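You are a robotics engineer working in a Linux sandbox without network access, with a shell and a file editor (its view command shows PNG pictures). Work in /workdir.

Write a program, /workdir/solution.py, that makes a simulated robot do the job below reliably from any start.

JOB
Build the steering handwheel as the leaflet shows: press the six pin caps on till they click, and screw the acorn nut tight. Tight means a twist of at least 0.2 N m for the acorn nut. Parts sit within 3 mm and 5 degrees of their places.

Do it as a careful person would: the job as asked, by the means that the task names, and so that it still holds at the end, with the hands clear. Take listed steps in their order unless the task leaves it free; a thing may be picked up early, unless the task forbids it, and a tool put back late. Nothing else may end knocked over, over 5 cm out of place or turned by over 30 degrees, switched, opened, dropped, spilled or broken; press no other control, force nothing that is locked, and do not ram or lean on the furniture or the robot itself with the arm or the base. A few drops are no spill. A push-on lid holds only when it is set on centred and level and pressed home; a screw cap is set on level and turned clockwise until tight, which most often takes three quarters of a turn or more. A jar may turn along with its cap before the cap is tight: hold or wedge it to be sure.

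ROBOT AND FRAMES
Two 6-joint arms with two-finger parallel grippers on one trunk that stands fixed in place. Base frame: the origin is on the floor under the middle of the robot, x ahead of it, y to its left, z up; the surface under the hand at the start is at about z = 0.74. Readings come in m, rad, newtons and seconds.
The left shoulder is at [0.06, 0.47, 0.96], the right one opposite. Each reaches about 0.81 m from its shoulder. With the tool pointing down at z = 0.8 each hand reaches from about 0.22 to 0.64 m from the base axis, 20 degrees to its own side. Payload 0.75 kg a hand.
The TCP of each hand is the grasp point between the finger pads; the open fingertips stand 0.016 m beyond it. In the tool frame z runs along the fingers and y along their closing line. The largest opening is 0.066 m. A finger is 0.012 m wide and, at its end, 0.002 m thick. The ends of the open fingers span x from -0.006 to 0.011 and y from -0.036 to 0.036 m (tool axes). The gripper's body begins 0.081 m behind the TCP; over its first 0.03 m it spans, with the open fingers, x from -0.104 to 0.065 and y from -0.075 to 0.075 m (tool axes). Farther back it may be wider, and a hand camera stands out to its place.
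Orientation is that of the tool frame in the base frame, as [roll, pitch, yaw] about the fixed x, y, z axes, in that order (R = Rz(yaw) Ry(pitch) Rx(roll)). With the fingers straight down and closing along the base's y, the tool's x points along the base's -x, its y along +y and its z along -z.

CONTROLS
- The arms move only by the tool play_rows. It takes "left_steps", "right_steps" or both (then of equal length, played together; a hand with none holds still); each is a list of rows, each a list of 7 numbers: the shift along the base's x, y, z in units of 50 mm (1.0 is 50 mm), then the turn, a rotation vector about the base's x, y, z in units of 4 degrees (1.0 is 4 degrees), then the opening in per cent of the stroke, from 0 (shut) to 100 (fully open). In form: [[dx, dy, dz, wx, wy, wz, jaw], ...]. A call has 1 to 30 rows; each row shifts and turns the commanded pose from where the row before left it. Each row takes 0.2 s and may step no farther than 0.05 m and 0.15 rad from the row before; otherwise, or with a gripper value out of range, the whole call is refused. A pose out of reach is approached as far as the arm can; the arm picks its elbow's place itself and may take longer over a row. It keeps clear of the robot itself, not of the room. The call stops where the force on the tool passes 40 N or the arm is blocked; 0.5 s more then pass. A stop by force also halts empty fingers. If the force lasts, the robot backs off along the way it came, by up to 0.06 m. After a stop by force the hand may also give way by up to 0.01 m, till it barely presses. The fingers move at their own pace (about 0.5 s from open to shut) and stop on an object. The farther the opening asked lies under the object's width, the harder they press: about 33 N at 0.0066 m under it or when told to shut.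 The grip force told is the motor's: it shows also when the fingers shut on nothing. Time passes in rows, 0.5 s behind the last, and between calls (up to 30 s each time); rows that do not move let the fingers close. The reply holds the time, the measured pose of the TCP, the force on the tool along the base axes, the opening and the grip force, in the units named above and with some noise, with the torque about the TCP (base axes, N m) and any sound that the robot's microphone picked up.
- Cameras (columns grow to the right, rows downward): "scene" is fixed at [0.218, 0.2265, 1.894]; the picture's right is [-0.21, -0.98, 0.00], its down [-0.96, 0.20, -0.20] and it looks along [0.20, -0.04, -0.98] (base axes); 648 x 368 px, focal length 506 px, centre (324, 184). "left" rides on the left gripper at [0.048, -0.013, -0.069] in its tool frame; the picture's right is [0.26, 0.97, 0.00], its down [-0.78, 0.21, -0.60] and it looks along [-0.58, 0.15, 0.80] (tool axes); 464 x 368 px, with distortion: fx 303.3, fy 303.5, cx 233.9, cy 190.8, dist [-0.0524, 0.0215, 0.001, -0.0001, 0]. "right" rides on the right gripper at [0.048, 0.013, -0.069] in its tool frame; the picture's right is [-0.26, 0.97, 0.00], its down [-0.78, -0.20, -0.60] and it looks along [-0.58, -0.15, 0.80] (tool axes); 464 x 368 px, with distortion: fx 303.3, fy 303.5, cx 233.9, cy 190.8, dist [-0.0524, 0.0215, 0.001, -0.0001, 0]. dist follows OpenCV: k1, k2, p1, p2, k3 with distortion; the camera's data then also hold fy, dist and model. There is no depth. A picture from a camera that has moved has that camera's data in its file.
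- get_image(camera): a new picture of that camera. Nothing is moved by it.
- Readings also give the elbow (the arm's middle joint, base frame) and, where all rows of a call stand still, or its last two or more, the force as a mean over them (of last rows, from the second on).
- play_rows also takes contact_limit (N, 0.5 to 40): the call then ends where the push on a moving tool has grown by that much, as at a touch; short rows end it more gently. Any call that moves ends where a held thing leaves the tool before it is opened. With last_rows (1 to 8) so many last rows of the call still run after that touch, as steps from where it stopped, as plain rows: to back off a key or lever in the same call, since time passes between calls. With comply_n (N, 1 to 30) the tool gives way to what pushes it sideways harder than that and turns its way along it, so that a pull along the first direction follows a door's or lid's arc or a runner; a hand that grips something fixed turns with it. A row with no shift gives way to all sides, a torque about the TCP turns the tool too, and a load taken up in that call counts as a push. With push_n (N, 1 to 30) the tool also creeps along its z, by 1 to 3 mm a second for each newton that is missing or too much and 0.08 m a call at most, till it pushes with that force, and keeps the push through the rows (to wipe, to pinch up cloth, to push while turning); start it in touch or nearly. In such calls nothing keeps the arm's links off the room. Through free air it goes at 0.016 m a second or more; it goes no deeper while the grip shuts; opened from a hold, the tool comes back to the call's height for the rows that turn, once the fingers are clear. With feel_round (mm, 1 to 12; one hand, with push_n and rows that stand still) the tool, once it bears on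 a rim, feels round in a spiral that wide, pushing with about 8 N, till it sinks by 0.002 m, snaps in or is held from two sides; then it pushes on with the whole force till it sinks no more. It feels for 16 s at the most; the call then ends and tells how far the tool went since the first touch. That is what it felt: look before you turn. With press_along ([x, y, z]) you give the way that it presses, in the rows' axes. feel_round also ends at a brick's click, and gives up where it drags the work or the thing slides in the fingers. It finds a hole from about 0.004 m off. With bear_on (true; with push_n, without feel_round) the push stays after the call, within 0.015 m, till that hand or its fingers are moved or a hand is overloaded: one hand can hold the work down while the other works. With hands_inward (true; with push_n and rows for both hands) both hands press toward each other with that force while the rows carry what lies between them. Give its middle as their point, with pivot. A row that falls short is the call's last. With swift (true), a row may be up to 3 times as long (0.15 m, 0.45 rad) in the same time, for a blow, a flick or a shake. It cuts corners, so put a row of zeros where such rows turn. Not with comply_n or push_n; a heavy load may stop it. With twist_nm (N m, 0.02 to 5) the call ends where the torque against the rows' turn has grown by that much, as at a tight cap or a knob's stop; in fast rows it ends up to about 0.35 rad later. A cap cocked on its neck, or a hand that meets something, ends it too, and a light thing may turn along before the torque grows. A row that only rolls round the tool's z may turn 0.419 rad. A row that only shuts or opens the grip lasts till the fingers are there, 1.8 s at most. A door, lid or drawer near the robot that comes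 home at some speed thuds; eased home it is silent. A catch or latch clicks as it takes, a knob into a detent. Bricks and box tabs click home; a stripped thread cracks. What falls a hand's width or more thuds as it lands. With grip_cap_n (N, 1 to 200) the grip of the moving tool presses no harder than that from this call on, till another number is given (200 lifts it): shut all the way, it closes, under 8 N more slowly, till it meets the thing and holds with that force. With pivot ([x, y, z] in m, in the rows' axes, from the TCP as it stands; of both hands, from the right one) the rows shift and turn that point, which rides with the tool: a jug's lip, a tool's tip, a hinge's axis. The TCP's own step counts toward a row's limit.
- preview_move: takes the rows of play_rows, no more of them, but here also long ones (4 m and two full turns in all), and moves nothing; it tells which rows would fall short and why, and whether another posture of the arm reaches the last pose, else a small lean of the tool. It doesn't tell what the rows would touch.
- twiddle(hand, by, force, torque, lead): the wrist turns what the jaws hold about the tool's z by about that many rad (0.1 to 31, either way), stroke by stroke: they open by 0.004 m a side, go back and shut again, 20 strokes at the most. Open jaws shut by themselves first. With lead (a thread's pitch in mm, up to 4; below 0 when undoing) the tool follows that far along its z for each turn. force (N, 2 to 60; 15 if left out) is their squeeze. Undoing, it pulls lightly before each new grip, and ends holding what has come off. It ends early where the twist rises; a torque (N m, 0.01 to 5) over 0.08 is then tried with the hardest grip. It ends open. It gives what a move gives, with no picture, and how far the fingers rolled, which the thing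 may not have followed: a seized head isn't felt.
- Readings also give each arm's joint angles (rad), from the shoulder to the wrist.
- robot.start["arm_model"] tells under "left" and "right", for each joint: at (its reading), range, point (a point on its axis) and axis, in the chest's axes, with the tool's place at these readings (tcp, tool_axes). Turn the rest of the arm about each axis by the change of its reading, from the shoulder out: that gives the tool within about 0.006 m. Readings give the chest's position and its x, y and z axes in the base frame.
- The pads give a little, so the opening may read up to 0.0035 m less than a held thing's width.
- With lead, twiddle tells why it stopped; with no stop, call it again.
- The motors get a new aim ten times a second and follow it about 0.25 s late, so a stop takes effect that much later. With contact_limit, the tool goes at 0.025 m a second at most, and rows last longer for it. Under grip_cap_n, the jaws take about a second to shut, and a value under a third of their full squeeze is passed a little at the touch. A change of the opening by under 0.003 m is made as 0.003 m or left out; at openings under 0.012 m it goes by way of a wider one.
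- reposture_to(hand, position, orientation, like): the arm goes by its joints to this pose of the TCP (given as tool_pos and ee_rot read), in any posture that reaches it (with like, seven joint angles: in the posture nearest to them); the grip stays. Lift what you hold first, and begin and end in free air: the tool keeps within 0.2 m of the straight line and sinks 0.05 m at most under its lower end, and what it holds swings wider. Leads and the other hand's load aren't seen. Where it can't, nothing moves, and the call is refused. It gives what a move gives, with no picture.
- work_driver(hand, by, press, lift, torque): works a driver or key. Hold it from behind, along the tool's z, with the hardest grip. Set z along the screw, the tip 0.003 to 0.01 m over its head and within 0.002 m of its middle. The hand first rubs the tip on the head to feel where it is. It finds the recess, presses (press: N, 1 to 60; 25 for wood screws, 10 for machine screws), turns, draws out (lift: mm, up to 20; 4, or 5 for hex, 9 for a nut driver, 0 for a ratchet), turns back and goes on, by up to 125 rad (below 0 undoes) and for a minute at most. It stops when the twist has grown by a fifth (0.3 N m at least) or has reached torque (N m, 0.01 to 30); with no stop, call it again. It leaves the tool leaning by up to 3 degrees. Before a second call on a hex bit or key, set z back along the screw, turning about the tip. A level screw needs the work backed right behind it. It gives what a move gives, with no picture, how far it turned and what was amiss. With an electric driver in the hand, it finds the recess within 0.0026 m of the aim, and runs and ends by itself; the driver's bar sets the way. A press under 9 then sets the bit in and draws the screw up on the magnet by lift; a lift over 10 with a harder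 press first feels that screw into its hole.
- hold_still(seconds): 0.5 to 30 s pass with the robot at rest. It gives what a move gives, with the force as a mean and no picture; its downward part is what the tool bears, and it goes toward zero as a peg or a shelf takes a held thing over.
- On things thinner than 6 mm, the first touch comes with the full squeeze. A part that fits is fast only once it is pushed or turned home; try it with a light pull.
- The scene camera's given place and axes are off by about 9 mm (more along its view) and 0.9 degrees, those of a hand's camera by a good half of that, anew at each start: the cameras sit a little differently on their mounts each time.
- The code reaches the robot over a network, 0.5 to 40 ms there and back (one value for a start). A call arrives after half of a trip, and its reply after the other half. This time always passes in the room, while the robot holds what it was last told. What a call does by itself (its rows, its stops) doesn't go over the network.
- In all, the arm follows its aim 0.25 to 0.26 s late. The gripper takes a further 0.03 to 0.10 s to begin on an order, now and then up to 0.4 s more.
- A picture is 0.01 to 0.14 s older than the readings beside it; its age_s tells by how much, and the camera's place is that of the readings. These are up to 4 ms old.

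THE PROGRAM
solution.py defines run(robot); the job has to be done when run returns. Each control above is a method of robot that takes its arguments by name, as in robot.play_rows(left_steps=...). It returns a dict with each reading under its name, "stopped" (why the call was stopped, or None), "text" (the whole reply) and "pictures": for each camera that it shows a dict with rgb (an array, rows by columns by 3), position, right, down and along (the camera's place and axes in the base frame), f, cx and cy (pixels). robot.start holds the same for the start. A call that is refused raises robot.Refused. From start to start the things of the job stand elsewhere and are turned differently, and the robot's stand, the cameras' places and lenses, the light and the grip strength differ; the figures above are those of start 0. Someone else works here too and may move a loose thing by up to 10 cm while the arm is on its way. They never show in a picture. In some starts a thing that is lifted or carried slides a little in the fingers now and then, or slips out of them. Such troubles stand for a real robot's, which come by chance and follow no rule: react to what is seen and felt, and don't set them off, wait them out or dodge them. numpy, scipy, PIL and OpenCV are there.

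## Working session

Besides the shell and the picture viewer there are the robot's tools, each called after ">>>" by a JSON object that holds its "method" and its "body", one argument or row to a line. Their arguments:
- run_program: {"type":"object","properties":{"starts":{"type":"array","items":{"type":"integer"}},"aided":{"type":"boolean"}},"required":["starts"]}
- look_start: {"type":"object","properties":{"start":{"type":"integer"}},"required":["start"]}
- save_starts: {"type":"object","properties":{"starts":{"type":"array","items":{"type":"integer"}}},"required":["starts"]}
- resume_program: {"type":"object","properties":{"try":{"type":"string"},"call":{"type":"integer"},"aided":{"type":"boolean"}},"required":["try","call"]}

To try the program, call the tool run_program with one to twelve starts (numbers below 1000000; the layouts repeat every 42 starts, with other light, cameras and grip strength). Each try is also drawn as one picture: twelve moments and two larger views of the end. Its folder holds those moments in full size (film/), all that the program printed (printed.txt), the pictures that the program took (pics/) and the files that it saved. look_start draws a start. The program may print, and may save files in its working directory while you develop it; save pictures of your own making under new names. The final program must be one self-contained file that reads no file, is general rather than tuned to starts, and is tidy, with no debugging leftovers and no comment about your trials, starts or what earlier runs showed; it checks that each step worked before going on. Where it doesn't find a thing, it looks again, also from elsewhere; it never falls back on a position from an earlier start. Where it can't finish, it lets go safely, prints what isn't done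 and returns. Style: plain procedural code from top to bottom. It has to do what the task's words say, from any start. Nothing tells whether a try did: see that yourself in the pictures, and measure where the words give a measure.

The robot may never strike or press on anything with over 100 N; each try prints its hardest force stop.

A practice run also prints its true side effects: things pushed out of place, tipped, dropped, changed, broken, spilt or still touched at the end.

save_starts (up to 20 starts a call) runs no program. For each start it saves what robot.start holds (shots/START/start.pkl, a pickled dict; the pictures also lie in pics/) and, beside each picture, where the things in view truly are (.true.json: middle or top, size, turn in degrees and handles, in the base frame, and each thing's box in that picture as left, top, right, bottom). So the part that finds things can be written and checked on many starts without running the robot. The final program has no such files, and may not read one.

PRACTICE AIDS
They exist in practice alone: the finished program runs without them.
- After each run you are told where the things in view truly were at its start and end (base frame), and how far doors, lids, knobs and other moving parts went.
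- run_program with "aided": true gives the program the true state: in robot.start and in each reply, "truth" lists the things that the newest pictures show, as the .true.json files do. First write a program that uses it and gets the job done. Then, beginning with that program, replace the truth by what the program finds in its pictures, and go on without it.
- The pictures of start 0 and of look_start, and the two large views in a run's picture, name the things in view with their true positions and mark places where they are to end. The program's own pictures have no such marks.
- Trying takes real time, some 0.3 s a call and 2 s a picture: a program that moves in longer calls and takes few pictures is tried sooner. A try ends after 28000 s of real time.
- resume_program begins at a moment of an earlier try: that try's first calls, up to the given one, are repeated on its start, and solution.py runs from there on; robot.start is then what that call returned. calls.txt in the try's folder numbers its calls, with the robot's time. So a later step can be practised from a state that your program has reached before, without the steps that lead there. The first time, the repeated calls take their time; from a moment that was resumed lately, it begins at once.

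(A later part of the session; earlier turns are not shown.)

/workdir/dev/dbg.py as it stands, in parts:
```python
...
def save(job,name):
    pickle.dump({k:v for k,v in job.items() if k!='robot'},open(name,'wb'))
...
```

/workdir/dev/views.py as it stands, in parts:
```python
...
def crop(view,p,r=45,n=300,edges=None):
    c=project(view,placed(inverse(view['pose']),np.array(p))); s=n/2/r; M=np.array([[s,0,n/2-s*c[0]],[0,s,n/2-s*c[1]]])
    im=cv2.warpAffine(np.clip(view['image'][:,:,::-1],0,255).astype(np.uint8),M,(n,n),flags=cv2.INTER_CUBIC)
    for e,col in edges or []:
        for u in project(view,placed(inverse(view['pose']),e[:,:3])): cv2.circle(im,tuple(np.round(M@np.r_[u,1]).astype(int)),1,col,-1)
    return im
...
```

>>> {"method": "run_program", "body": {
  "starts": [59,60]
}}

```text
start 59: the program ran to its end; ended at 1547 s after 1141 calls; force stops 0; side effects: none; picture: runs/038_start59/film.png
truly, at the start (base frame, m): wheel frame middle [0.547, -0.044, 0.767], turned -92.0 degrees; wheel spoke middle [0.359, -0.377, 0.749], turned -104.0 degrees; wheel spoke middle [0.436, -0.407, 0.749], turned -89.0 degrees; wheel spoke middle [0.5, -0.427, 0.749], turned -85.0 degrees; wheel spoke middle [0.546, -0.427, 0.749], turned -89.0 degrees; wheel spoke middle [0.601, -0.402, 0.749], turned -88.0 degrees; wheel spoke middle [0.654, -0.457, 0.749], turned -83.0 degrees; face ring middle [0.532, 0.242, 0.758], turned -90.0 degrees; hub plate middle [0.499, -0.264, 0.748], turned -94.0 degrees; pin cap middle [0.337, 0.162, 0.748], turned 170.0 degrees; pin cap middle [0.503, 0.439, 0.748], turned 19.0 degrees; pin cap middle [0.448, 0.463, 0.748], turned 130.0 degrees; pin cap middle [0.356, 0.123, 0.748], turned 46.0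 degrees; pin cap middle [0.385, -0.018, 0.748], turned -31.0 degrees; pin cap middle [0.349, 0.027, 0.748], turned 34.0 degrees; acorn nut middle [0.395, -0.223, 0.753], turned -48.0 degrees
truly, at the end (base frame, m): wheel frame middle [0.421, -0.086, 0.767], turned -131.0 degrees; wheel spoke middle [0.354, -0.162, 0.757], turned -131.0 degrees; wheel spoke middle [0.389, 0.01, 0.757], turned 109.0 degrees; wheel spoke middle [0.521, -0.106, 0.757], turned -11.0 degrees; wheel spoke middle [0.454, -0.182, 0.757], turned -71.0 degrees; wheel spoke middle [0.488, -0.01, 0.757], turned 49.0 degrees; wheel spoke middle [0.322, -0.066, 0.757], turned 169.0 degrees; face ring middle [0.421, -0.086, 0.77], turned 109.0 degrees; hub plate middle [0.42, -0.086, 0.774], turned 177.0 degrees; pin cap middle [0.35, -0.168, 0.782], turned -123.0 degrees; pin cap middle [0.315, -0.065, 0.782], turned 11.0 degrees; pin cap middle [0.528, -0.107, 0.782], turned -120.0 degrees; pin cap middle [0.386, 0.017, 0.782], turned 99.0 degrees; pin cap middle [0.493, -0.004, 0.782], turned -24.0 degrees; pin cap middle [0.456, -0.189, 0.782], turned -149.0 degrees; acorn nut middle [0.421, -0.086, 0.795], turned -78.0 degrees
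The handwheel is built.

start 60: the program ran to its end; ended at 1528 s after 1185 calls; force stops 0; side effects: none; picture: runs/038_start60/film.png
truly, at the start (base frame, m): wheel frame middle [0.477, -0.198, 0.767], turned -89.0 degrees; wheel spoke middle [0.404, -0.519, 0.749], turned -106.0 degrees; wheel spoke middle [0.492, -0.357, 0.749], turned -3.0 degrees; wheel spoke middle [0.33, -0.471, 0.749], turned 80.0 degrees; wheel spoke middle [0.494, -0.562, 0.749], turned -77.0 degrees; wheel spoke middle [0.559, -0.468, 0.749], turned 90.0 degrees; wheel spoke middle [0.61, -0.482, 0.749], turned -94.0 degrees; face ring middle [0.481, 0.189, 0.758], turned -105.0 degrees; hub plate middle [0.293, -0.306, 0.748], turned 88.0 degrees; pin cap middle [0.359, -0.015, 0.748], turned 24.0 degrees; pin cap middle [0.287, 0.054, 0.748], turned 171.0 degrees; pin cap middle [0.441, 0.009, 0.748], turned 109.0 degrees; pin cap middle [0.607, -0.033, 0.748], turned 43.0 degrees; acorn nut middle [0.298, -0.183, 0.753], turned -106.0 degrees; ring rest middle [0.481, 0.189, 0.747], turned -105.0 degrees
truly, at the end (base frame, m): wheel frame middle [0.348, -0.14, 0.767], turned -104.0 degrees; wheel spoke middle [0.422, -0.211, 0.757], turned -44.0 degrees; wheel spoke middle [0.324, -0.238, 0.757], turned -104.0 degrees; wheel spoke middle [0.373, -0.043, 0.757], turned 76.0 degrees; wheel spoke middle [0.251, -0.168, 0.757], turned -164.0 degrees; wheel spoke middle [0.275, -0.07, 0.757], turned 136.0 degrees; wheel spoke middle [0.446, -0.112, 0.757], turned 16.0 degrees; face ring middle [0.348, -0.14, 0.77], turned 76.0 degrees; hub plate middle [0.349, -0.14, 0.774], turned 7.0 degrees; pin cap middle [0.374, -0.035, 0.782], turned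 -152.0 degrees; pin cap middle [0.27, -0.065, 0.782], turned 170.0 degrees; pin cap middle [0.427, -0.215, 0.782], turned -39.0 degrees; pin cap middle [0.323, -0.246, 0.782], turned -73.0 degrees; pin cap middle [0.244, -0.171, 0.782], turned 47.0 degrees; acorn nut middle [0.348, -0.14, 0.795], turned -113.0 degrees; ring rest middle [0.481, 0.188, 0.747], turned -105.0 degrees
The handwheel is built.
```

View /workdir/runs/038_start60/film.png

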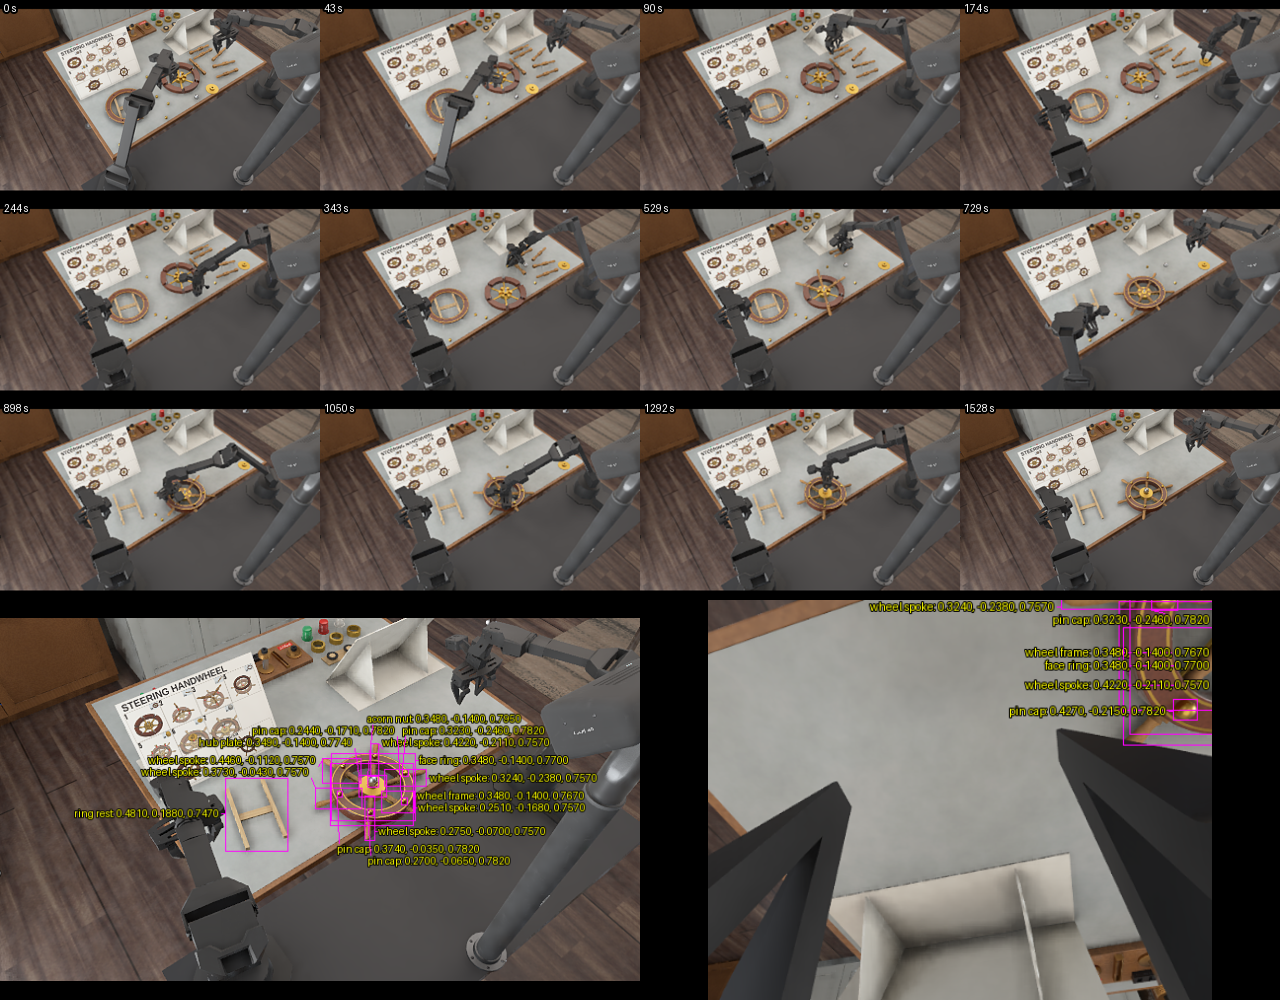

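```bash
cd /workdir && ls runs/038_start60 runs/038_start60/film && cat runs/038_start60/printed.txt && cp solution.py dev/old/solution_038.py && cp -r dev/src dev/old/src_038
```

```text
runs/038_start60:
calls.txt
film
film.png
pics
printed.txt
solution.py

runs/038_start60/film:
00_0s.png
01_43s.png
02_90s.png
03_174s.png
04_244s.png
05_343s.png
06_529s.png
07_729s.png
08_898s.png
09_1050s.png
10_1292s.png
11_1528s.png
The handwheel is built.
```

```bash
cd /workdir && python -c "
from PIL import Image
im=Image.open('runs/038_start60/film/11_1528s.png'); print(im.size)
w,h=im.size
c=im.crop((int(w*.48),int(h*.3),int(w*.7),int(h*.65))); c=c.resize((c.width*6,c.height*6),Image.LANCZOS); c.save('/tmp/z.png')"; ls runs/038_start60/pics | tail -5
```

```text
(640, 400)
989_right.png
992_right.json
992_right.png
994_right.json
994_right.png
```

View /tmp/z.png

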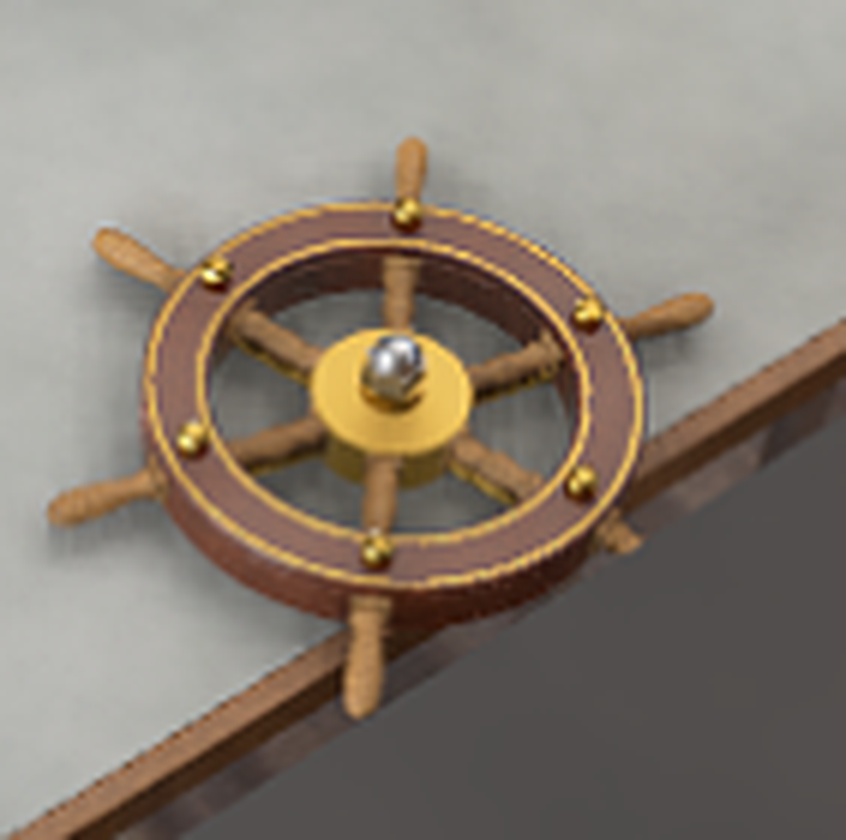

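>>> {"method": "run_program", "body": {
  "starts": [61,62,63,64,65,66,67,68]
}}

```text
start 61: the program ran to its end; ended at 1375 s after 1017 calls; force stops 0; side effects: none; picture: runs/039_start61/film.png
truly, at the start (base frame, m): wheel frame middle [0.428, -0.017, 0.767], turned -91.0 degrees; wheel spoke middle [0.274, -0.363, 0.749], turned -96.0 degrees; wheel spoke middle [0.344, -0.352, 0.749], turned -93.0 degrees; wheel spoke middle [0.401, -0.372, 0.749], turned -94.0 degrees; wheel spoke middle [0.463, -0.332, 0.749], turned -89.0 degrees; wheel spoke middle [0.521, -0.485, 0.749], turned -88.0 degrees; wheel spoke middle [0.534, -0.303, 0.749], turned 74.0 degrees; face ring middle [0.447, 0.323, 0.758], turned -90.0 degrees; hub plate middle [0.261, -0.206, 0.748], turned 98.0 degrees; pin cap middle [0.292, 0.202, 0.748], turned -114.0 degrees; pin cap middle [0.283, 0.37, 0.748], turned 48.0 degrees; pin cap middle [0.527, 0.153, 0.748], turned -167.0 degrees; pin cap middle [0.24, -0.086, 0.748], turned -147.0 degrees; pin cap middle [0.337, 0.158, 0.748], turned 167.0 degrees; pin cap middle [0.26, 0.128, 0.748], turned 138.0 degrees; acorn nut middle [0.391, -0.185, 0.753], turned -107.0 degrees
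truly, at the end (base frame, m): wheel frame middle [0.348, -0.075, 0.767], turned -45.0 degrees; wheel spoke middle [0.419, -0.145, 0.757], turned -45.0 degrees; wheel spoke middle [0.25, -0.102, 0.757], turned -165.0 degrees; wheel spoke middle [0.374, 0.023, 0.757], turned 75.0 degrees; wheel spoke middle [0.322, -0.172, 0.757], turned -105.0 degrees; wheel spoke middle [0.276, -0.004, 0.757], turned 135.0 degrees; wheel spoke middle [0.446, -0.048, 0.757], turned 15.0 degrees; face ring middle [0.348, -0.075, 0.77], turned 75.0 degrees; hub plate middle [0.347, -0.074, 0.774], turned 90.0 degrees; pin cap middle [0.425, -0.151, 0.782], turned 71.0 degrees; pin cap middle [0.452, -0.046, 0.782], turned -92.0 degrees; pin cap middle [0.375, 0.03, 0.782], turned 160.0 degrees; pin cap middle [0.27, 0.001, 0.782], turned -99.0 degrees; pin cap middle [0.243, -0.104, 0.782], turned -131.0 degrees; pin cap middle [0.32, -0.18, 0.782], turned -118.0 degrees; acorn nut middle [0.348, -0.075, 0.795], turned -113.0 degrees
The handwheel is built.

start 62: the program ran to its end; ended at 412 s after 241 calls; force stops 0; side effects: none; picture: runs/039_start62/film.png
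truly, at the start (base frame, m): wheel frame middle [0.448, -0.131, 0.767], turned -90.0 degrees; wheel spoke middle [0.303, -0.448, 0.749], turned -100.0 degrees; wheel spoke middle [0.392, -0.47, 0.749], turned -91.0 degrees; wheel spoke middle [0.445, -0.469, 0.749], turned -89.0 degrees; wheel spoke middle [0.494, -0.395, 0.749], turned -81.0 degrees; wheel spoke middle [0.547, -0.458, 0.749], turned -91.0 degrees; wheel spoke middle [0.601, -0.553, 0.749], turned -98.0 degrees; face ring middle [0.479, 0.232, 0.758], turned -87.0 degrees; hub plate middle [0.394, -0.315, 0.748], turned -5.0 degrees; pin cap middle [0.332, 0.054, 0.748], turned -135.0 degrees; pin cap middle [0.276, -0.014, 0.748], turned 51.0 degrees; pin cap middle [0.625, -0.048, 0.748], turned 73.0 degrees; pin cap middle [0.313, 0.236, 0.748], turned 59.0 degrees; pin cap middle [0.561, 0.028, 0.748], turned -134.0 degrees; pin cap middle [0.325, 0.164, 0.748], turned 88.0 degrees; acorn nut middle [0.269, -0.079, 0.753], turned -179.0 degrees
truly, at the end (base frame, m): wheel frame middle [0.448, -0.131, 0.767], turned -90.0 degrees; wheel spoke middle [0.303, -0.448, 0.749], turned -100.0 degrees; wheel spoke middle [0.392, -0.47, 0.749], turned -91.0 degrees; wheel spoke middle [0.445, -0.469, 0.749], turned -89.0 degrees; wheel spoke middle [0.494, -0.395, 0.749], turned -81.0 degrees; wheel spoke middle [0.547, -0.458, 0.749], turned -91.0 degrees; wheel spoke middle [0.601, -0.553, 0.749], turned -98.0 degrees; face ring middle [0.479, 0.232, 0.758], turned -87.0 degrees; hub plate middle [0.394, -0.315, 0.748], turned -5.0 degrees; pin cap middle [0.332, 0.054, 0.748], turned -135.0 degrees; pin cap middle [0.276, -0.014, 0.748], turned 51.0 degrees; pin cap middle [0.625, -0.048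, 0.748], turned 73.0 degrees; pin cap middle [0.313, 0.236, 0.748], turned 59.0 degrees; pin cap middle [0.561, 0.028, 0.748], turned -134.0 degrees; pin cap middle [0.325, 0.164, 0.748], turned 88.0 degrees; acorn nut middle [0.269, -0.079, 0.753], turned -179.0 degrees
The handwheel is not finished: not found: nut

start 63: the program ran to its end; ended at 1403 s after 1054 calls; force stops 0; side effects: none; picture: runs/039_start63/film.png
truly, at the start (base frame, m): wheel frame middle [0.551, -0.081, 0.767], turned -180.0 degrees; wheel spoke middle [0.38, -0.327, 0.749], turned -81.0 degrees; wheel spoke middle [0.447, -0.376, 0.749], turned -93.0 degrees; wheel spoke middle [0.496, -0.316, 0.749], turned -88.0 degrees; wheel spoke middle [0.548, -0.332, 0.749], turned -93.0 degrees; wheel spoke middle [0.604, -0.384, 0.749], turned 80.0 degrees; face ring middle [0.509, 0.264, 0.758], turned -90.0 degrees; hub plate middle [0.349, -0.153, 0.748], turned -82.0 degrees; pin cap middle [0.341, 0.309, 0.748], turned -25.0 degrees; pin cap middle [0.326, 0.367, 0.748], turned 87.0 degrees; pin cap middle [0.299, 0.124, 0.748], turned -139.0 degrees; pin cap middle [0.305, -0.018, 0.748], turned 60.0 degrees; pin cap middle [0.344, 0.078, 0.748], turned 99.0 degrees; pin cap middle [0.364, 0.415, 0.748], turned -16.0 degrees; acorn nut middle [0.473, 0.096, 0.753], turned -100.0 degrees; ring rest middle [0.509, 0.264, 0.747], turned -90.0 degrees
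truly, at the end (base frame, m): wheel frame middle [0.357, -0.046, 0.767], turned 169.0 degrees; wheel spoke middle [0.292, -0.123, 0.757], turned -131.0 degrees; wheel spoke middle [0.324, 0.05, 0.757], turned 109.0 degrees; wheel spoke middle [0.457, -0.065, 0.757], turned -11.0 degrees; wheel spoke middle [0.257, -0.027, 0.757], turned 169.0 degrees; wheel spoke middle [0.424, 0.031, 0.757], turned 49.0 degrees; wheel spoke middle [0.391, -0.142, 0.757], turned -71.0 degrees; face ring middle [0.357, -0.046, 0.77], turned -11.0 degrees; hub plate middle [0.357, -0.047, 0.774], turned -141.0 degrees; pin cap middle [0.464, -0.067, 0.782], turned 144.0 degrees; pin cap middle [0.393, -0.149, 0.782], turned -172.0 degrees; pin cap middle [0.251, -0.026, 0.782], turned -111.0 degrees; pin cap middle [0.322, 0.056, 0.782], turned 102.0 degrees; pin cap middle [0.287, -0.129, 0.782], turned 100.0 degrees; acorn nut middle [0.357, -0.046, 0.795], turned -79.0 degrees; ring rest middle [0.508, 0.263, 0.747], turned -90.0 degrees
The handwheel is built.

start 64: the program ran to its end; ended at 3755 s after 1798 calls; force stops 0; side effects: wheel nut on the floor; picture: runs/039_start64/film.png
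truly, at the start (base frame, m): wheel frame middle [0.525, 0.02, 0.767], turned -90.0 degrees; wheel spoke middle [0.37, -0.333, 0.749], turned 76.0 degrees; wheel spoke middle [0.439, -0.334, 0.749], turned -93.0 degrees; wheel spoke middle [0.498, -0.325, 0.749], turned -91.0 degrees; wheel spoke middle [0.548, -0.313, 0.749], turned -88.0 degrees; wheel spoke middle [0.591, -0.337, 0.749], turned -94.0 degrees; wheel spoke middle [0.639, -0.344, 0.749], turned -88.0 degrees; face ring middle [0.563, 0.392, 0.758], turned -95.0 degrees; hub plate middle [0.501, -0.164, 0.748], turned -95.0 degrees; pin cap middle [0.384, 0.183, 0.748], turned 130.0 degrees; pin cap middle [0.356, 0.102, 0.748], turned -110.0 degrees; pin cap middle [0.373, 0.55, 0.748], turned 7.0 degrees; pin cap middle [0.339, 0.184, 0.748], turned 24.0 degrees; pin cap middle [0.334, -0.044, 0.748], turned -13.0 degrees; pin cap middle [0.499, 0.22, 0.748], turned -62.0 degrees; acorn nut middle [0.446, 0.19, 0.753], turned 149.0 degrees
truly, at the end (base frame, m): wheel frame middle [0.525, 0.02, 0.767], turned -90.0 degrees; wheel spoke middle [0.37, -0.333, 0.749], turned 76.0 degrees; wheel spoke middle [0.439, -0.334, 0.749], turned -93.0 degrees; wheel spoke middle [0.498, -0.325, 0.749], turned -91.0 degrees; wheel spoke middle [0.548, -0.313, 0.749], turned -88.0 degrees; wheel spoke middle [0.591, -0.337, 0.749], turned -94.0 degrees; wheel spoke middle [0.639, -0.344, 0.749], turned -88.0 degrees; face ring middle [0.563, 0.392, 0.758], turned -95.0 degrees; hub plate middle [0.525, -0.466, 0.748], turned -124.0 degrees; pin cap middle [0.385, 0.214, 0.748], turned 171.0 degrees; pin cap middle [0.345, 0.245, 0.748], turned -70.0 degrees; pin cap middle [0.373, 0.55, 0.748], turned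 7.0 degrees; pin cap middle [0.386, 0.263, 0.748], turned 70.0 degrees; pin cap middle [0.396, -0.438, 0.748], turned -72.0 degrees; pin cap middle [0.499, 0.22, 0.748], turned -62.0 degrees; ring rest middle [0.563, 0.392, 0.747], turned -95.0 degrees
The handwheel is not finished: the frame could not be set in a free place

start 65: the program ran to its end; ended at 1661 s after 1252 calls; force stops 0; side effects: none; picture: runs/039_start65/film.png
truly, at the start (base frame, m): wheel frame middle [0.497, -0.027, 0.767], turned -90.0 degrees; wheel spoke middle [0.402, -0.412, 0.749], turned -82.0 degrees; wheel spoke middle [0.322, -0.356, 0.749], turned 104.0 degrees; wheel spoke middle [0.454, -0.38, 0.749], turned -95.0 degrees; wheel spoke middle [0.511, -0.358, 0.749], turned -91.0 degrees; wheel spoke middle [0.547, -0.358, 0.749], turned -91.0 degrees; wheel spoke middle [0.599, -0.31, 0.749], turned -86.0 degrees; face ring middle [0.469, 0.287, 0.758], turned -89.0 degrees; hub plate middle [0.38, -0.207, 0.748], turned -92.0 degrees; pin cap middle [0.312, 0.322, 0.748], turned -136.0 degrees; pin cap middle [0.478, 0.465, 0.748], turned -69.0 degrees; pin cap middle [0.336, 0.098, 0.748], turned -59.0 degrees; pin cap middle [0.317, 0.207, 0.748], turned -92.0 degrees; pin cap middle [0.281, 0.254, 0.748], turned 93.0 degrees; pin cap middle [0.326, 0.033, 0.748], turned -48.0 degrees; acorn nut middle [0.369, 0.506, 0.753], turned -158.0 degrees
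truly, at the end (base frame, m): wheel frame middle [0.372, -0.072, 0.767], turned 14.0 degrees; wheel spoke middle [0.443, -0.144, 0.757], turned -46.0 degrees; wheel spoke middle [0.4, 0.026, 0.757], turned 74.0 degrees; wheel spoke middle [0.274, -0.097, 0.757], turned -166.0 degrees; wheel spoke middle [0.345, -0.169, 0.757], turned -105.0 degrees; wheel spoke middle [0.301, 0.001, 0.757], turned 135.0 degrees; wheel spoke middle [0.471, -0.047, 0.757], turned 14.0 degrees; face ring middle [0.372, -0.072, 0.77], turned 74.0 degrees; hub plate middle [0.373, -0.071, 0.774], turned -55.0 degrees; pin cap middle [0.477, -0.045, 0.782], turned 57.0 degrees; pin cap middle [0.296, 0.006, 0.782], turned -113.0 degrees; pin cap middle [0.267, -0.099, 0.782], turned -1.0 degrees; pin cap middle [0.343, -0.176, 0.782], turned -7.0 degrees; pin cap middle [0.448, -0.149, 0.782], turned -88.0 degrees; pin cap middle [0.401, 0.033, 0.782], turned -22.0 degrees; acorn nut middle [0.372, -0.072, 0.797], turned -161.0 degrees
The handwheel is not finished: a nut could not be made fast, and the later steps are not done

start 66: the program ran to its end; ended at 1542 s after 1142 calls; force stops 0; side effects: none; picture: runs/039_start66/film.png
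truly, at the start (base frame, m): wheel frame middle [0.525, -0.08, 0.767], turned -90.0 degrees; wheel spoke middle [0.371, -0.395, 0.749], turned -61.0 degrees; wheel spoke middle [0.447, -0.412, 0.749], turned -91.0 degrees; wheel spoke middle [0.497, -0.347, 0.749], turned -79.0 degrees; wheel spoke middle [0.555, -0.392, 0.749], turned -87.0 degrees; wheel spoke middle [0.604, -0.452, 0.749], turned -92.0 degrees; wheel spoke middle [0.663, -0.387, 0.749], turned -87.0 degrees; face ring middle [0.547, 0.268, 0.758], turned -89.0 degrees; hub plate middle [0.382, -0.25, 0.748], turned -90.0 degrees; pin cap middle [0.373, 0.434, 0.748], turned -24.0 degrees; pin cap middle [0.401, 0.084, 0.748], turned 25.0 degrees; pin cap middle [0.39, 0.301, 0.748], turned -149.0 degrees; pin cap middle [0.358, 0.353, 0.748], turned -19.0 degrees; pin cap middle [0.455, 0.079, 0.748], turned -29.0 degrees; pin cap middle [0.348, 0.008, 0.748], turned 154.0 degrees; acorn nut middle [0.366, -0.088, 0.753], turned -4.0 degrees
truly, at the end (base frame, m): wheel frame middle [0.4, -0.068, 0.767], turned 134.0 degrees; wheel spoke middle [0.427, 0.03, 0.757], turned 74.0 degrees; wheel spoke middle [0.302, -0.093, 0.757], turned -166.0 degrees; wheel spoke middle [0.471, -0.141, 0.757], turned -46.0 degrees; wheel spoke middle [0.373, -0.166, 0.757], turned -106.0 degrees; wheel spoke middle [0.329, 0.005, 0.757], turned 134.0 degrees; wheel spoke middle [0.498, -0.043, 0.757], turned 14.0 degrees; face ring middle [0.4, -0.068, 0.77], turned 15.0 degrees; hub plate middle [0.399, -0.068, 0.774], turned -94.0 degrees; pin cap middle [0.371, -0.173, 0.782], turned 27.0 degrees; pin cap middle [0.505, -0.041, 0.782], turned -80.0 degrees; pin cap middle [0.476, -0.146, 0.782],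 turned -14.0 degrees; pin cap middle [0.295, -0.095, 0.782], turned 21.0 degrees; pin cap middle [0.324, 0.009, 0.782], turned -15.0 degrees; pin cap middle [0.429, 0.036, 0.782], turned 129.0 degrees; acorn nut middle [0.4, -0.068, 0.795], turned -24.0 degrees
The handwheel is built.

start 67: the program ran to its end; ended at 1713 s after 1310 calls; force stops 0; side effects: none; picture: runs/039_start67/film.png
truly, at the start (base frame, m): wheel frame middle [0.527, -0.026, 0.767], turned 89.0 degrees; wheel spoke middle [0.301, -0.429, 0.749], turned -110.0 degrees; wheel spoke middle [0.48, -0.211, 0.749], turned 23.0 degrees; wheel spoke middle [0.397, -0.395, 0.749], turned -92.0 degrees; wheel spoke middle [0.442, -0.394, 0.749], turned -85.0 degrees; wheel spoke middle [0.509, -0.396, 0.749], turned -77.0 degrees; wheel spoke middle [0.37, -0.126, 0.749], turned -90.0 degrees; face ring middle [0.46, 0.319, 0.758], turned -96.0 degrees; hub plate middle [0.276, -0.252, 0.748], turned -156.0 degrees; pin cap middle [0.294, 0.432, 0.748], turned 106.0 degrees; pin cap middle [0.343, 0.068, 0.748], turned -56.0 degrees; pin cap middle [0.331, 0.117, 0.748], turned -10.0 degrees; pin cap middle [0.336, 0.006, 0.748], turned -10.0 degrees; pin cap middle [0.231, 0.153, 0.748], turned 35.0 degrees; acorn nut middle [0.286, 0.254, 0.753], turned 89.0 degrees; ring rest middle [0.46, 0.319, 0.747], turned -96.0 degrees
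truly, at the end (base frame, m): wheel frame middle [0.363, -0.075, 0.767], turned -168.0 degrees; wheel spoke middle [0.463, -0.054, 0.757], turned 12.0 degrees; wheel spoke middle [0.431, -0.151, 0.757], turned -48.0 degrees; wheel spoke middle [0.296, 0.0, 0.757], turned 132.0 degrees; wheel spoke middle [0.264, -0.096, 0.757], turned -168.0 degrees; wheel spoke middle [0.395, 0.021, 0.757], turned 72.0 degrees; wheel spoke middle [0.332, -0.171, 0.757], turned -108.0 degrees; face ring middle [0.363, -0.075, 0.77], turned -108.0 degrees; hub plate middle [0.363, -0.076, 0.774], turned 100.0 degrees; pin cap middle [0.257, -0.098, 0.782], turned 128.0 degrees; pin cap middle [0.397, 0.028, 0.782], turned -64.0 degrees; pin cap middle [0.291, 0.005, 0.782], turned -16.0 degrees; pin cap middle [0.469, -0.053, 0.782], turned 61.0 degrees; pin cap middle [0.436, -0.156, 0.782], turned 169.0 degrees; pin cap middle [0.33, -0.178, 0.782], turned -12.0 degrees; acorn nut middle [0.363, -0.075, 0.795], turned 35.0 degrees
The handwheel is built.

start 68: the program ran to its end; ended at 1625 s after 1250 calls; force stops 0; side effects: none; picture: runs/039_start68/film.png
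truly, at the start (base frame, m): wheel frame middle [0.485, -0.122, 0.767], turned -86.0 degrees; wheel spoke middle [0.355, -0.477, 0.749], turned 74.0 degrees; wheel spoke middle [0.436, -0.466, 0.749], turned -94.0 degrees; wheel spoke middle [0.483, -0.405, 0.749], turned -94.0 degrees; wheel spoke middle [0.539, -0.361, 0.749], turned -97.0 degrees; wheel spoke middle [0.597, -0.458, 0.749], turned -91.0 degrees; wheel spoke middle [0.653, -0.364, 0.749], turned -81.0 degrees; face ring middle [0.562, 0.226, 0.758], turned -93.0 degrees; hub plate middle [0.375, -0.311, 0.748], turned -95.0 degrees; pin cap middle [0.366, 0.358, 0.748], turned 73.0 degrees; pin cap middle [0.461, 0.047, 0.748], turned 133.0 degrees; pin cap middle [0.561, 0.066, 0.748], turned 170.0 degrees; pin cap middle [0.388, 0.271, 0.748], turned -96.0 degrees; pin cap middle [0.337, 0.044, 0.748], turned 128.0 degrees; pin cap middle [0.647, 0.056, 0.748], turned -79.0 degrees; acorn nut middle [0.338, 0.148, 0.753], turned -172.0 degrees
truly, at the end (base frame, m): wheel frame middle [0.426, -0.121, 0.767], turned 177.0 degrees; wheel spoke middle [0.371, -0.206, 0.757], turned -123.0 degrees; wheel spoke middle [0.38, -0.031, 0.757], turned 117.0 degrees; wheel spoke middle [0.528, -0.127, 0.757], turned -3.0 degrees; wheel spoke middle [0.482, -0.036, 0.757], turned 57.0 degrees; wheel spoke middle [0.472, -0.212, 0.757], turned -63.0 degrees; wheel spoke middle [0.324, -0.116, 0.757], turned 177.0 degrees; face ring middle [0.426, -0.121, 0.77], turned -123.0 degrees; hub plate middle [0.426, -0.121, 0.774], turned -146.0 degrees; pin cap middle [0.485, -0.031, 0.782], turned -75.0 degrees; pin cap middle [0.377, -0.025, 0.782], turned 159.0 degrees; pin cap middle [0.367, -0.212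, 0.782], turned -97.0 degrees; ring rest middle [0.562, 0.228, 0.747], turned -93.0 degrees
The handwheel is built.
```

```bash
cd /workdir && cat dev/src/60_survey.py
```

```text
# ---------------------------------------------------------------- finding the parts

COUNTS = {"ring": 1, "plate": 1, "spoke": 6, "cap": 6, "nut": 1}


def bar(turn, along, across):
    """The cells of two strips, on both sides of a line with this direction."""
    offsets = CELL * np.moveaxis(np.mgrid[-52:53, -52:53], 0, -1)
    length, width = np.abs(offsets @ heading(turn)), np.abs(offsets @ heading(turn + np.pi / 2))
    return np.float32((length >= along[0]) & (length <= along[1]) & (width >= across[0]) & (width <= across[1]))


def ring_guesses(view, cells):
    for cell in peaks(rim_score(*from_above(view, cells, REST_HEIGHT + RING_HEIGHT)), cells, 0.45, 0.15):
        yield level(*cells[cell], TABLE + REST_HEIGHT)


def spoke_guesses(view, cells):
    planes, shown = from_above(view, cells, SPOKE_SIDE / 2)
    turns = np.arange(0, 180, 6) * DEG
    scores = np.nan_to_num([mean_over(planes[..., 0], shown, bar(turn, (0, 0.08), (0, 0.007)), 0.7)
                            - mean_over(planes[..., 0], shown, bar(turn, (0, 0.08), (0.014, 0.02)), 0.4) / 2
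                            - np.nan_to_num(mean_over(planes[..., 0], shown, bar(turn, (0.09, 0.1), (0, 0.007)), 0.2),
                                            nan=0.5) / 2 for turn in turns])
    for cell in peaks(scores.max(0), cells, 0.6, 0.028):
        for turn in turns[scores[(slice(None), *cell)].argmax()] + np.array([0, np.pi]):
            yield level(*cells[cell], TABLE, turn) @ level(-(SPOKE_FOOT[0] + SPOKE_END) / 2)


def blob_guesses(view, cells, kind):
    _, radius, height = BOUNDS[kind]
    planes, shown = from_above(view, cells, PLATE_FLANGE if kind == "plate" else height / 2)
    core, around = band(0, radius - 0.001), band(radius + 0.006, radius + 0.012)
    coloured, brassy, light = np.moveaxis(planes, -1, 0)
    if kind == "nut":
        speckle = np.abs(light - cv2.GaussianBlur(light, (0, 0), 2))
        score = (mean_over(speckle, shown, core, 0.9) / (mean_over(speckle, shown, around) + 0.015) / 4
                 - 2 * mean_over(coloured, shown, core, 0.9))
    else:
        score = mean_over(coloured + brassy, shown, core, 0.7) / 2 - 0.7 * mean_over(coloured, shown, around)
    for cell in peaks(score, cells, 0.3, 2.5 * radius):
        yield level(*cells[cell], TABLE)


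def overlaps(thing, things):
    """Whether one of these things is where a part is thought to lie. A small one may lie inside the wheel."""
    if thing["perched"] or thing["kind"] in SMALL:
        return within(things, placed(thing["pose"], PLANS[thing["kind"]][0])).mean() > 0.2
    return any(apart(footprint(thing), footprint(old)) < -0.006 for old in things)


def spot_parts(job, view, kind):
    """What a view shows that may be a part of this kind and is not known yet."""
    cells, spotted, dropped = patch(view), [], job["last seen"] is not None
    lying = (ring_guesses(view, cells) if kind == "ring" else spoke_guesses(view, cells) if kind == "spoke"
             else blob_guesses(view, cells, kind))
    guesses = [(False, guess) for guess in lying]
    guesses += [(True, guess) for guess in perches(job, view, kind)] if dropped else []
    for perched, guess in guesses:
        thing = {"kind": kind, "pose": guess, "seat": None, "fallen": 0, "perched": perched}
        if guess[0, 3] < job["places"][0][0, 3] + 0.3 and not overlaps(thing, everything(job)):
            options = postures(thing) if dropped and kind not in SMALL else [thing]
            for option in options:
                option["merit"] = recognise(job, view, option, 0.004)
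            best = max(options, key=lambda option: option["merit"])
            spotted += [best] * int(best["merit"] > (0.42 if dropped and kind in SMALL else 0.52))
    return spotted


def confirm(job, thing):
    """Whether close looks show a part about where it is thought to be; they also tell how it lies."""
    kind, hand, options = thing["kind"], nearer_hand(job, thing["pose"][:3, 3]), []
    for side in (0, 90, -90):
        view = look_at(job, hand, thing["pose"][:3, 3], 0.28 if kind == "ring" else 0.18, side)
        if not view:
            return False
        if not options:
            centred = {**thing, "fallen": thing["fallen"] * (kind not in SMALL)}
            merit = recognise(job, view, centred, 0.006)
            doubtful = job["last seen"] is not None and merit > 0.3 and (merit < 0.92 or kind not in SMALL)
            options = [{**option, "merits": []} for option in (postures(centred) if doubtful else [centred])]
        for option in options:
            option["merits"] += [recognise(job, view, option, 0.0015)]
        best, *options = sorted(options, key=lambda option: -sum(option["merits"]))[:16]
        upward = body_pose(best)[:3, 2]
        rivals = [sum(option["merits"]) for option in options if body_pose(option)[:3, 2] @ upward < 0.8]
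        if max(best["merits"]) < 0.47:
            return False
        if max(best["merits"]) > FOUND[kind] and (sum(best["merits"]) > max(rivals, default=0) + 0.12 or side < 0):
            thing.update(pose=best["pose"], fallen=best["fallen"])
            return True
        options.append(best)
    return False


def missing(job):
    return [kind for kind, count in COUNTS.items() if sum(thing["kind"] == kind for thing in job["things"]) < count]


def scan(job, spots):
    """Looks at these spots of the table and takes the missing parts that show there into the list."""
    views = [look_at(job, hand, spot, 0.28) for hand in HANDS for spot in spots if nearer_hand(job, spot) == hand]
    views = [view for view in views if view]
    for kind in missing(job):
        spotted = [thing for view in views for thing in spot_parts(job, view, kind)]
        for thing in spotted:
            thing["support"] = sum(max(0.0, twin["merit"] - 0.47) for twin in spotted
                                   if np.linalg.norm(gap(twin["pose"], thing["pose"])[:2]) < 0.012)
        refuted = []
        for thing in sorted(spotted, key=lambda thing: -thing["support"] - 5 * thing["merit"]):
            if kind in missing(job) and not overlaps(thing, everything(job) + refuted):
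                sure = thing["merit"] > 0.86 and thing["support"] > 0.75 and kind != "nut" and job["last seen"] is None
                (job["things"] if sure or confirm(job, thing) else refuted).append(thing)
    return views


def lookouts(job, offset):
    """Spots all over the near part of the table, in the order of a walk to and fro."""
    x, y = job["places"][0][:2, 3] + offset
    rows = [row for row in x + np.array([-0.3, -0.18, -0.06, 0.06]) if row > 0.24]
    return [np.array([row, column]) for number, column in enumerate(y + np.arange(0.525, -0.53, -0.15))
            for row in rows[::1 - 2 * (number % 2)]]


def search(job, near):
    """Looks for missing parts, beginning near a point. Returns whether all are known."""
    spots = [np.array(near[:2])]
    for offset in ((0.06, 0.075), (0.0, 0.0)):
        spots += sorted(lookouts(job, offset), key=lambda spot: np.linalg.norm(spot - near[:2]))
    while missing(job) and spots:
        scan(job, spots[:3])
        del spots[:3]
    return not missing(job)


def measure_room(job, views):
    """Finds the table's near, right and left edges, and how far back it is clear of the stands."""
    votes = np.zeros(BENCH.shape[:2])
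    for view in views:
        planes, shown = from_above(view, BENCH, 0.0)
        votes += shown * np.where((planes[..., 0] < 0.3) & (planes[..., 2] > -0.7), 1, -1)
    discs = np.vstack([footprint(thing) for thing in everything(job)])
    low, high = (discs[:, :2] - discs[:, 2:]).min(0), (discs[:, :2] + discs[:, 2:]).max(0)
    table = (votes > 0) | ((BENCH > low) & (BENCH < high)).all(2)
    rows, columns = (np.flatnonzero((axis > a) & (axis < b))
                     for axis, a, b in zip((BENCH[:, 0, 0], BENCH[0, :, 1]), low, high))
    strips = (table[rows[0]::-1, columns].T, table[rows, columns[0]::-1], table[rows, columns[-1]:])
    widths = [0.004 * np.percentile(np.cumprod(strip, axis=1).sum(1) - 1, 40) for strip in strips]
    job["edges"] = low[0] - widths[0], low[1] - widths[1], high[1] + widths[2]
    for thing in everything(job):
        beside = 0.1 if thing["kind"] in ("spoke", "ring") else 0.03
        for x, y, radius in footprint(thing):
            aside = np.maximum(np.abs(ACROSS - y) - beside, 0)
            behind = x + 0.015 + np.sqrt(np.maximum(radius ** 2 - aside ** 2, 0))
            job["back"] = np.where(aside < radius, np.maximum(job["back"], behind), job["back"])


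def survey(job):
    """Finds all parts and takes the measure of the table. Returns whether all were found."""
    views = scan(job, lookouts(job, (0.0, 0.0)))
    if not search(job, job["frame"]["pose"][:2, 3]):
        return False
    job["rest"] = np.r_[loose(job, "ring")[0]["pose"][:2, 3], REST_RADIUS][None]
    measure_room(job, views)
    return True
```

```bash
cd /workdir && cat dev/src/50_colour.py dev/src/57_tracking.py; cat dev/build.py
```

```text
# ---------------------------------------------------------------- the table seen from above

CELL = 0.002


def grid(low, high, cell):
    return np.stack(np.meshgrid(*(np.arange(a, b, cell) for a, b in zip(low, high)), indexing="ij"), -1)


def patch(view):
    """The cells of the table round the middle of a view."""
    ray = view["pose"][:3, :3] @ [0, -0.2, 1]
    middle = view["pose"][:2, 3] + ray[:2] * (view["pose"][2, 3] - TABLE) / max(-ray[2], 0.5)
    return middle + grid((-0.3, -0.3), (0.3, 0.3), CELL)


def tints(view):
    """How coloured, how brassy and how bright each pixel is, next to the grey mat."""
    if "tints" not in view:
        logs = np.log(view["image"] + 4)
        red, yellow, light = logs[..., 0] - logs[..., 1], logs[..., 1] - logs[..., 2], logs[..., 1]
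        mat = (view["open"] > 0) & (light > np.percentile(light[view["open"] > 0], 40))
        mat &= red + yellow < np.percentile((red + yellow)[mat], 60)
        red, yellow, light = (plane - np.median(plane[mat]) for plane in (red, yellow, light))
        view["hue"] = np.arctan2(yellow, red) / DEG
        view["tints"] = np.dstack([np.clip((red + yellow - 0.15) / 0.2, 0, 1),
                                   np.clip((yellow - 1.6 * red - 0.05) / 0.15, 0, 1) * (red + yellow > 0.25),
                                   light]).astype(np.float32)
    return view["tints"]


def from_above(view, cells, height):
    """The view's tints laid on cells at a height over the table, and which of them it shows."""
    seen = placed(inverse(view["pose"]), np.dstack([cells, np.full(cells.shape[:2], TABLE + height)]))
    pixels = project(view, seen)
    steep = view["pose"][2, 3] - TABLE - height > 0.45 * np.linalg.norm(seen, axis=2)
    shown = sample(view["open"], pixels, cv2.INTER_NEAREST) * (steep & (seen[..., 2] > 0.02))
    return sample(tints(view), pixels), shown.astype(np.float32)


def band(inner, outer):
    """A ring of cells."""
    size = int(outer / CELL) + 1
    radius = CELL * np.hypot(*np.mgrid[-size:size + 1, -size:size + 1])
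    return ((radius >= inner) & (radius <= outer)).astype(np.float32)


def mean_over(plane, shown, stencil, least=0.5):
    """The mean under a stencil at each cell; NaN where too little of it is shown."""
    cover = cv2.filter2D(shown, -1, stencil, borderType=cv2.BORDER_CONSTANT)
    total = cv2.filter2D(plane * shown, -1, stencil, borderType=cv2.BORDER_CONSTANT)
    return np.where(cover > least * stencil.sum(), total / np.maximum(cover, 1e-6), np.nan)


def peaks(score, cells, least, spacing):
    """The indices, best first, at which a score peaks above least."""
    score, found = np.nan_to_num(score, nan=-1.0), []
    while score.max() > least and len(found) < 8:
        found.append(np.unravel_index(score.argmax(), score.shape))
        score[np.linalg.norm(cells - cells[found[-1]], axis=2) < spacing] = -1
    return found


def rim_score(planes, shown):
    """How much each cell looks like the middle of a wooden rim."""
    coloured = planes[..., 0]
    return (mean_over(coloured, shown, band(RIM_IN + 0.005, RIM_OUT - 0.005), 0.35)
            - mean_over(coloured, shown, band(RIM_OUT + 0.006, RIM_OUT + 0.02), 0.25) / 2
            - mean_over(coloured, shown, band(0.05, RIM_IN - 0.008), 0.35) / 2)


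def spot_frame(view):
    """The rough pose of the wheel frame, by its rim, brass hub and ribs; None if not in view."""
    cells = patch(view)
    planes, shown = from_above(view, cells, 0.018)
    hub = mean_over(planes[..., 1], shown, band(0, HUB_RADIUS - 0.005))
    found = peaks(rim_score(planes, shown) + np.minimum(hub, 0.6), cells, 0.8, 1.0)
    if not found:
        return None
    planes, shown = from_above(view, cells, RIB_TOP)
    offsets = cells - cells[found[0]]
    ribs = (planes[..., 0] + planes[..., 1]) * shown * (np.abs(np.linalg.norm(offsets, axis=2) - 0.066) < 0.014)
    return level(*cells[found[0]], TABLE, np.angle(np.sum(ribs * np.exp(6j * bearing(offsets.T).T))) / 6)


# ---------------------------------------------------------------- keeping track of things
# job["things"] lists the parts that lie loose or have a seat on the wheel; a held part is with its arm.
# A loose part may have "fallen" on its side, and may be "perched" on other things.

ROUND, SMALL = ("cap", "plate"), ("cap", "nut")
# The share of its outline that has to match for a part to be followed, and to be taken as newly found.
FOLLOWED = {"spoke": 0.7, "ring": 0.68, "cap": 0.68, "plate": 0.62, "nut": 0.5}
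FOUND = {"spoke": 0.74, "ring": 0.7, "cap": 0.75, "plate": 0.68, "nut": 0.67}
PADS = level(*TIP - [0, 0, 0.004])


def without(things, *left_out):
    return [thing for thing in things if not any(thing is member for member in left_out)]


def loose(job, kind=None):
    return [thing for thing in job["things"] if thing["seat"] is None and kind in (None, thing["kind"])]


def wheel_parts(job):
    """The frame and all that has been fitted to it."""
    fitted = without(job["things"], *loose(job))
    for thing in fitted:
        thing["pose"] = job["frame"]["pose"] @ thing["seat"]
    return [job["frame"]] + fitted


def everything(job):
    return wheel_parts(job) + loose(job)


def neighbours(job, group):
    """The other things that may hide a group from a camera."""
    near = [thing for thing in everything(job) if np.linalg.norm(gap(thing["pose"], group[0]["pose"])[:2]) < 0.27]
    return without(near + [job[hand]["held"] for hand in HANDS if job[hand]["held"]], *group)


def flattened(matrix, height):
    return level(*matrix[:2, 3], height, yaw_of(matrix))


def merit_of(found):
    return found["share"] * min(1.0, found["matched"] / 25)


def shows_hole(view, spoke):
    points = placed(inverse(view["pose"]) @ spoke, np.array([(x, 0, SPOKE_SIDE) for x in (0, -0.01, 0.01)]))
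    hole, *wood = sample(view["image"], project(view, points)[None])[0]
    return min(np.linalg.norm(hole - colour) / (np.linalg.norm(colour) + 1) for colour in wood) > 0.25


def fit_lying(job, view, thing, shift, turn):
    """Fits a loose part within a shift and turn of where it is expected. Returns its pose and the fit's merit."""
    kind, askew = thing["kind"], thing["perched"] and thing["kind"] not in SMALL
    rise, tilt = (shift, min(turn, 6 * DEG)) if askew else (0.001, 0.2 * DEG)
    turn = 0 if kind in ROUND and not thing["fallen"] else min(turn, 3 * DEG) if kind == "spoke" else turn
    found = fit(view, [thing], (shift, shift, rise, tilt, tilt, turn), neighbours(job, [thing]))
    wrong_side = kind == "spoke" and shows_hole(view, found["pose"]) == bool(thing["fallen"])
    return (found["pose"] if askew else flattened(found["pose"], thing["pose"][2, 3]),
            merit_of(found) * (0.68 if wrong_side else 1))


def stands_out(job, view, thing):
    """How much a cap or the nut shows as a brass or a gleaming spot of its own on the bare mat."""
    eye, (_, radius, height) = view["pose"][:3, 3], BOUNDS[thing["kind"]]
    sight = placed(body_pose(thing), np.array([0, 0, height / 2])) - eye
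    side = np.r_[heading(bearing(sight) + np.pi / 2), 0]
    circle = heading(np.arange(36) * 10 * DEG).T @ [side, np.cross(sight / np.linalg.norm(sight), side)]
    rays = sight + radius * np.array([0.3, 0.65, 1.6, 2.1])[:, None, None] * circle
    behind = eye + rays * (TABLE - eye[2]) / np.minimum(rays[..., 2:], -0.01)
    bare = in_sight(view, behind.reshape(-1, 3), neighbours(job, [thing])).reshape(4, -1)
    coloured, _, light = sample(tints(view), project(view, placed(inverse(view["pose"]), behind))).transpose(2, 0, 1)
    plain = bare & (coloured < 0.4) & (np.abs(light - np.roll(light, 1, 1)) < 0.1)
    own = coloured > 0.4 if thing["kind"] == "cap" else (coloured < 0.4) * min(1.0, np.ptp(light[:2]) / 0.6) / 1.4
    return min(1.0, 2 * (bare * own)[:2].mean() * plain[2:].sum() / max(bare[2:].sum(), 24))


def recognise(job, view, thing, shift):
    """Fits a part that is only guessed at. Returns how much it looks like one."""
    kind = thing["kind"]
    thing["pose"], merit = fit_lying(job, view, thing, shift, 20 * DEG)
    if thing["perched"]:
        return merit * min(1.0, colour_match(view, colour_of(job, view, kind), kind, thing["pose"][None])[0] / 0.7)
    return merit * (stands_out(job, view, thing) if kind in SMALL else 1)


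def postures(thing):
    """A part at its place in each way that it may lie after a fall."""
    kind, turns = thing["kind"], [0] if thing["kind"] == "spoke" else np.arange(12) * 30 * DEG
    ways = [(0, thing["pose"])] + [(fall, thing["pose"] @ level(yaw=turn)) for fall in FALLS[kind] for turn in turns]
    rolls = (0, 30 * DEG, -30 * DEG) if kind == "spoke" and thing["perched"] else (0,)
    return [{**thing, "fallen": fall, "pose": lying @ SPOKE_AXIS @ level(yaw=roll) @ inverse(SPOKE_AXIS)}
            for fall, lying in ways for roll in rolls]


def track(job, view, thing, shift, turn):
    """Follows a lying part. Returns whether it is still about there."""
    found, merit = fit_lying(job, view, thing, shift, turn)
    there = merit > FOLLOWED[thing["kind"]] - 0.1 * bool(thing["fallen"])
    thing["pose"] = found if there else thing["pose"]
    return there


def fit_wheel(job, view, shift, turn):
    group = wheel_parts(job)
    found = fit(view, group, (shift, shift, 0.0007, 0.1 * DEG, 0.1 * DEG, turn), neighbours(job, group))
    return flattened(found["pose"], found["pose"][2, 3]), found["share"] * min(1.0, found["matched"] / 45)


def track_wheel(job, view, shift, turn):
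    """Follows the wheel. Returns whether it is still about there."""
    frame, last = job["frame"], job["frame"]["pose"]
    frame["pose"], merit = fit_wheel(job, view, shift, turn)
    if merit < 0.76:
        again = fit_wheel(job, view, 0.005, 2.5 * DEG)
        frame["pose"], merit = again if again[1] > merit + 0.05 else (frame["pose"], merit)
    there = merit > (0.5 if np.linalg.norm(gap(frame["pose"], last) * [1, 1, 1, 0, 0, RIM_OUT]) < 0.003 else 0.6)
    frame["pose"] = frame["pose"] if there else last
    wheel_parts(job)
    return there


def find_wheel(job):
    """Looks for the wheel where it was and round about. Returns whether it was found."""
    frame, last = job["frame"], flattened(job["frame"]["pose"], TABLE)
    hand = nearer_hand(job, last[:3, 3])
    for hand, side in ((hand, 0), (other(hand), 0), (hand, 45), (hand, -45)):
        view, fits = look_at(job, hand, last[:3, 3], 0.32, side), []
        spotted = spot_frame(view) if view else None
        turned_round = [] if spotted is None else [spotted @ level(yaw=k * SIXTH) for k in range(6)]
        for frame["pose"] in [last] + turned_round if view else []:
            found, merit = fit_wheel(job, view, 0.005, 2.5 * DEG)
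            fits.append((merit - 0.01 * abs(wrapped(yaw_of(found) - yaw_of(last))), found))
        merit, frame["pose"] = max(fits + [(0.7, last)], key=lambda option: option[0])
        wheel_parts(job)
        if merit > 0.7:
            return True
    return False


def held_pose(arm):
    return tool_pose(arm) @ arm["hold"]


def track_held(job, view, hand, shift, turn):
    """Follows the part in a hand, which may have slid along the pads or swung between them."""
    arm = job[hand]
    thing, tool = arm["held"], view["tool"] if view["hand"] == hand else tool_pose(arm)
    thing["pose"], pads = tool @ arm["hold"], tool @ PADS
    edges = placed_edges(inverse(pads) @ thing["pose"], visible_edges(view, [thing]))
    found = fit_edges(view, pads, edges, np.array([shift, 0.0004, shift, 0.3 * DEG, turn, 0.3 * DEG]))
    if found["share"] > 0.56:
        thing["pose"] = found["pose"] @ inverse(pads) @ thing["pose"]
        arm["hold"] = inverse(tool) @ thing["pose"]
    return found["share"] > 0.56
import glob, sys
src=''.join(open(f).read() for f in sorted(glob.glob('/workdir/dev/src/*.py')))
open('/workdir/dev/lib.py','w').write(src)
if len(sys.argv)>1:
    if sys.argv[1]=='final': open('/workdir/solution.py','w').write(src)
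    else: open('/workdir/solution.py','w').write("import sys; sys.path.insert(0,'/workdir/dev')\n"+open(sys.argv[1]).read())
print(len(src.splitlines()),'lines')
```

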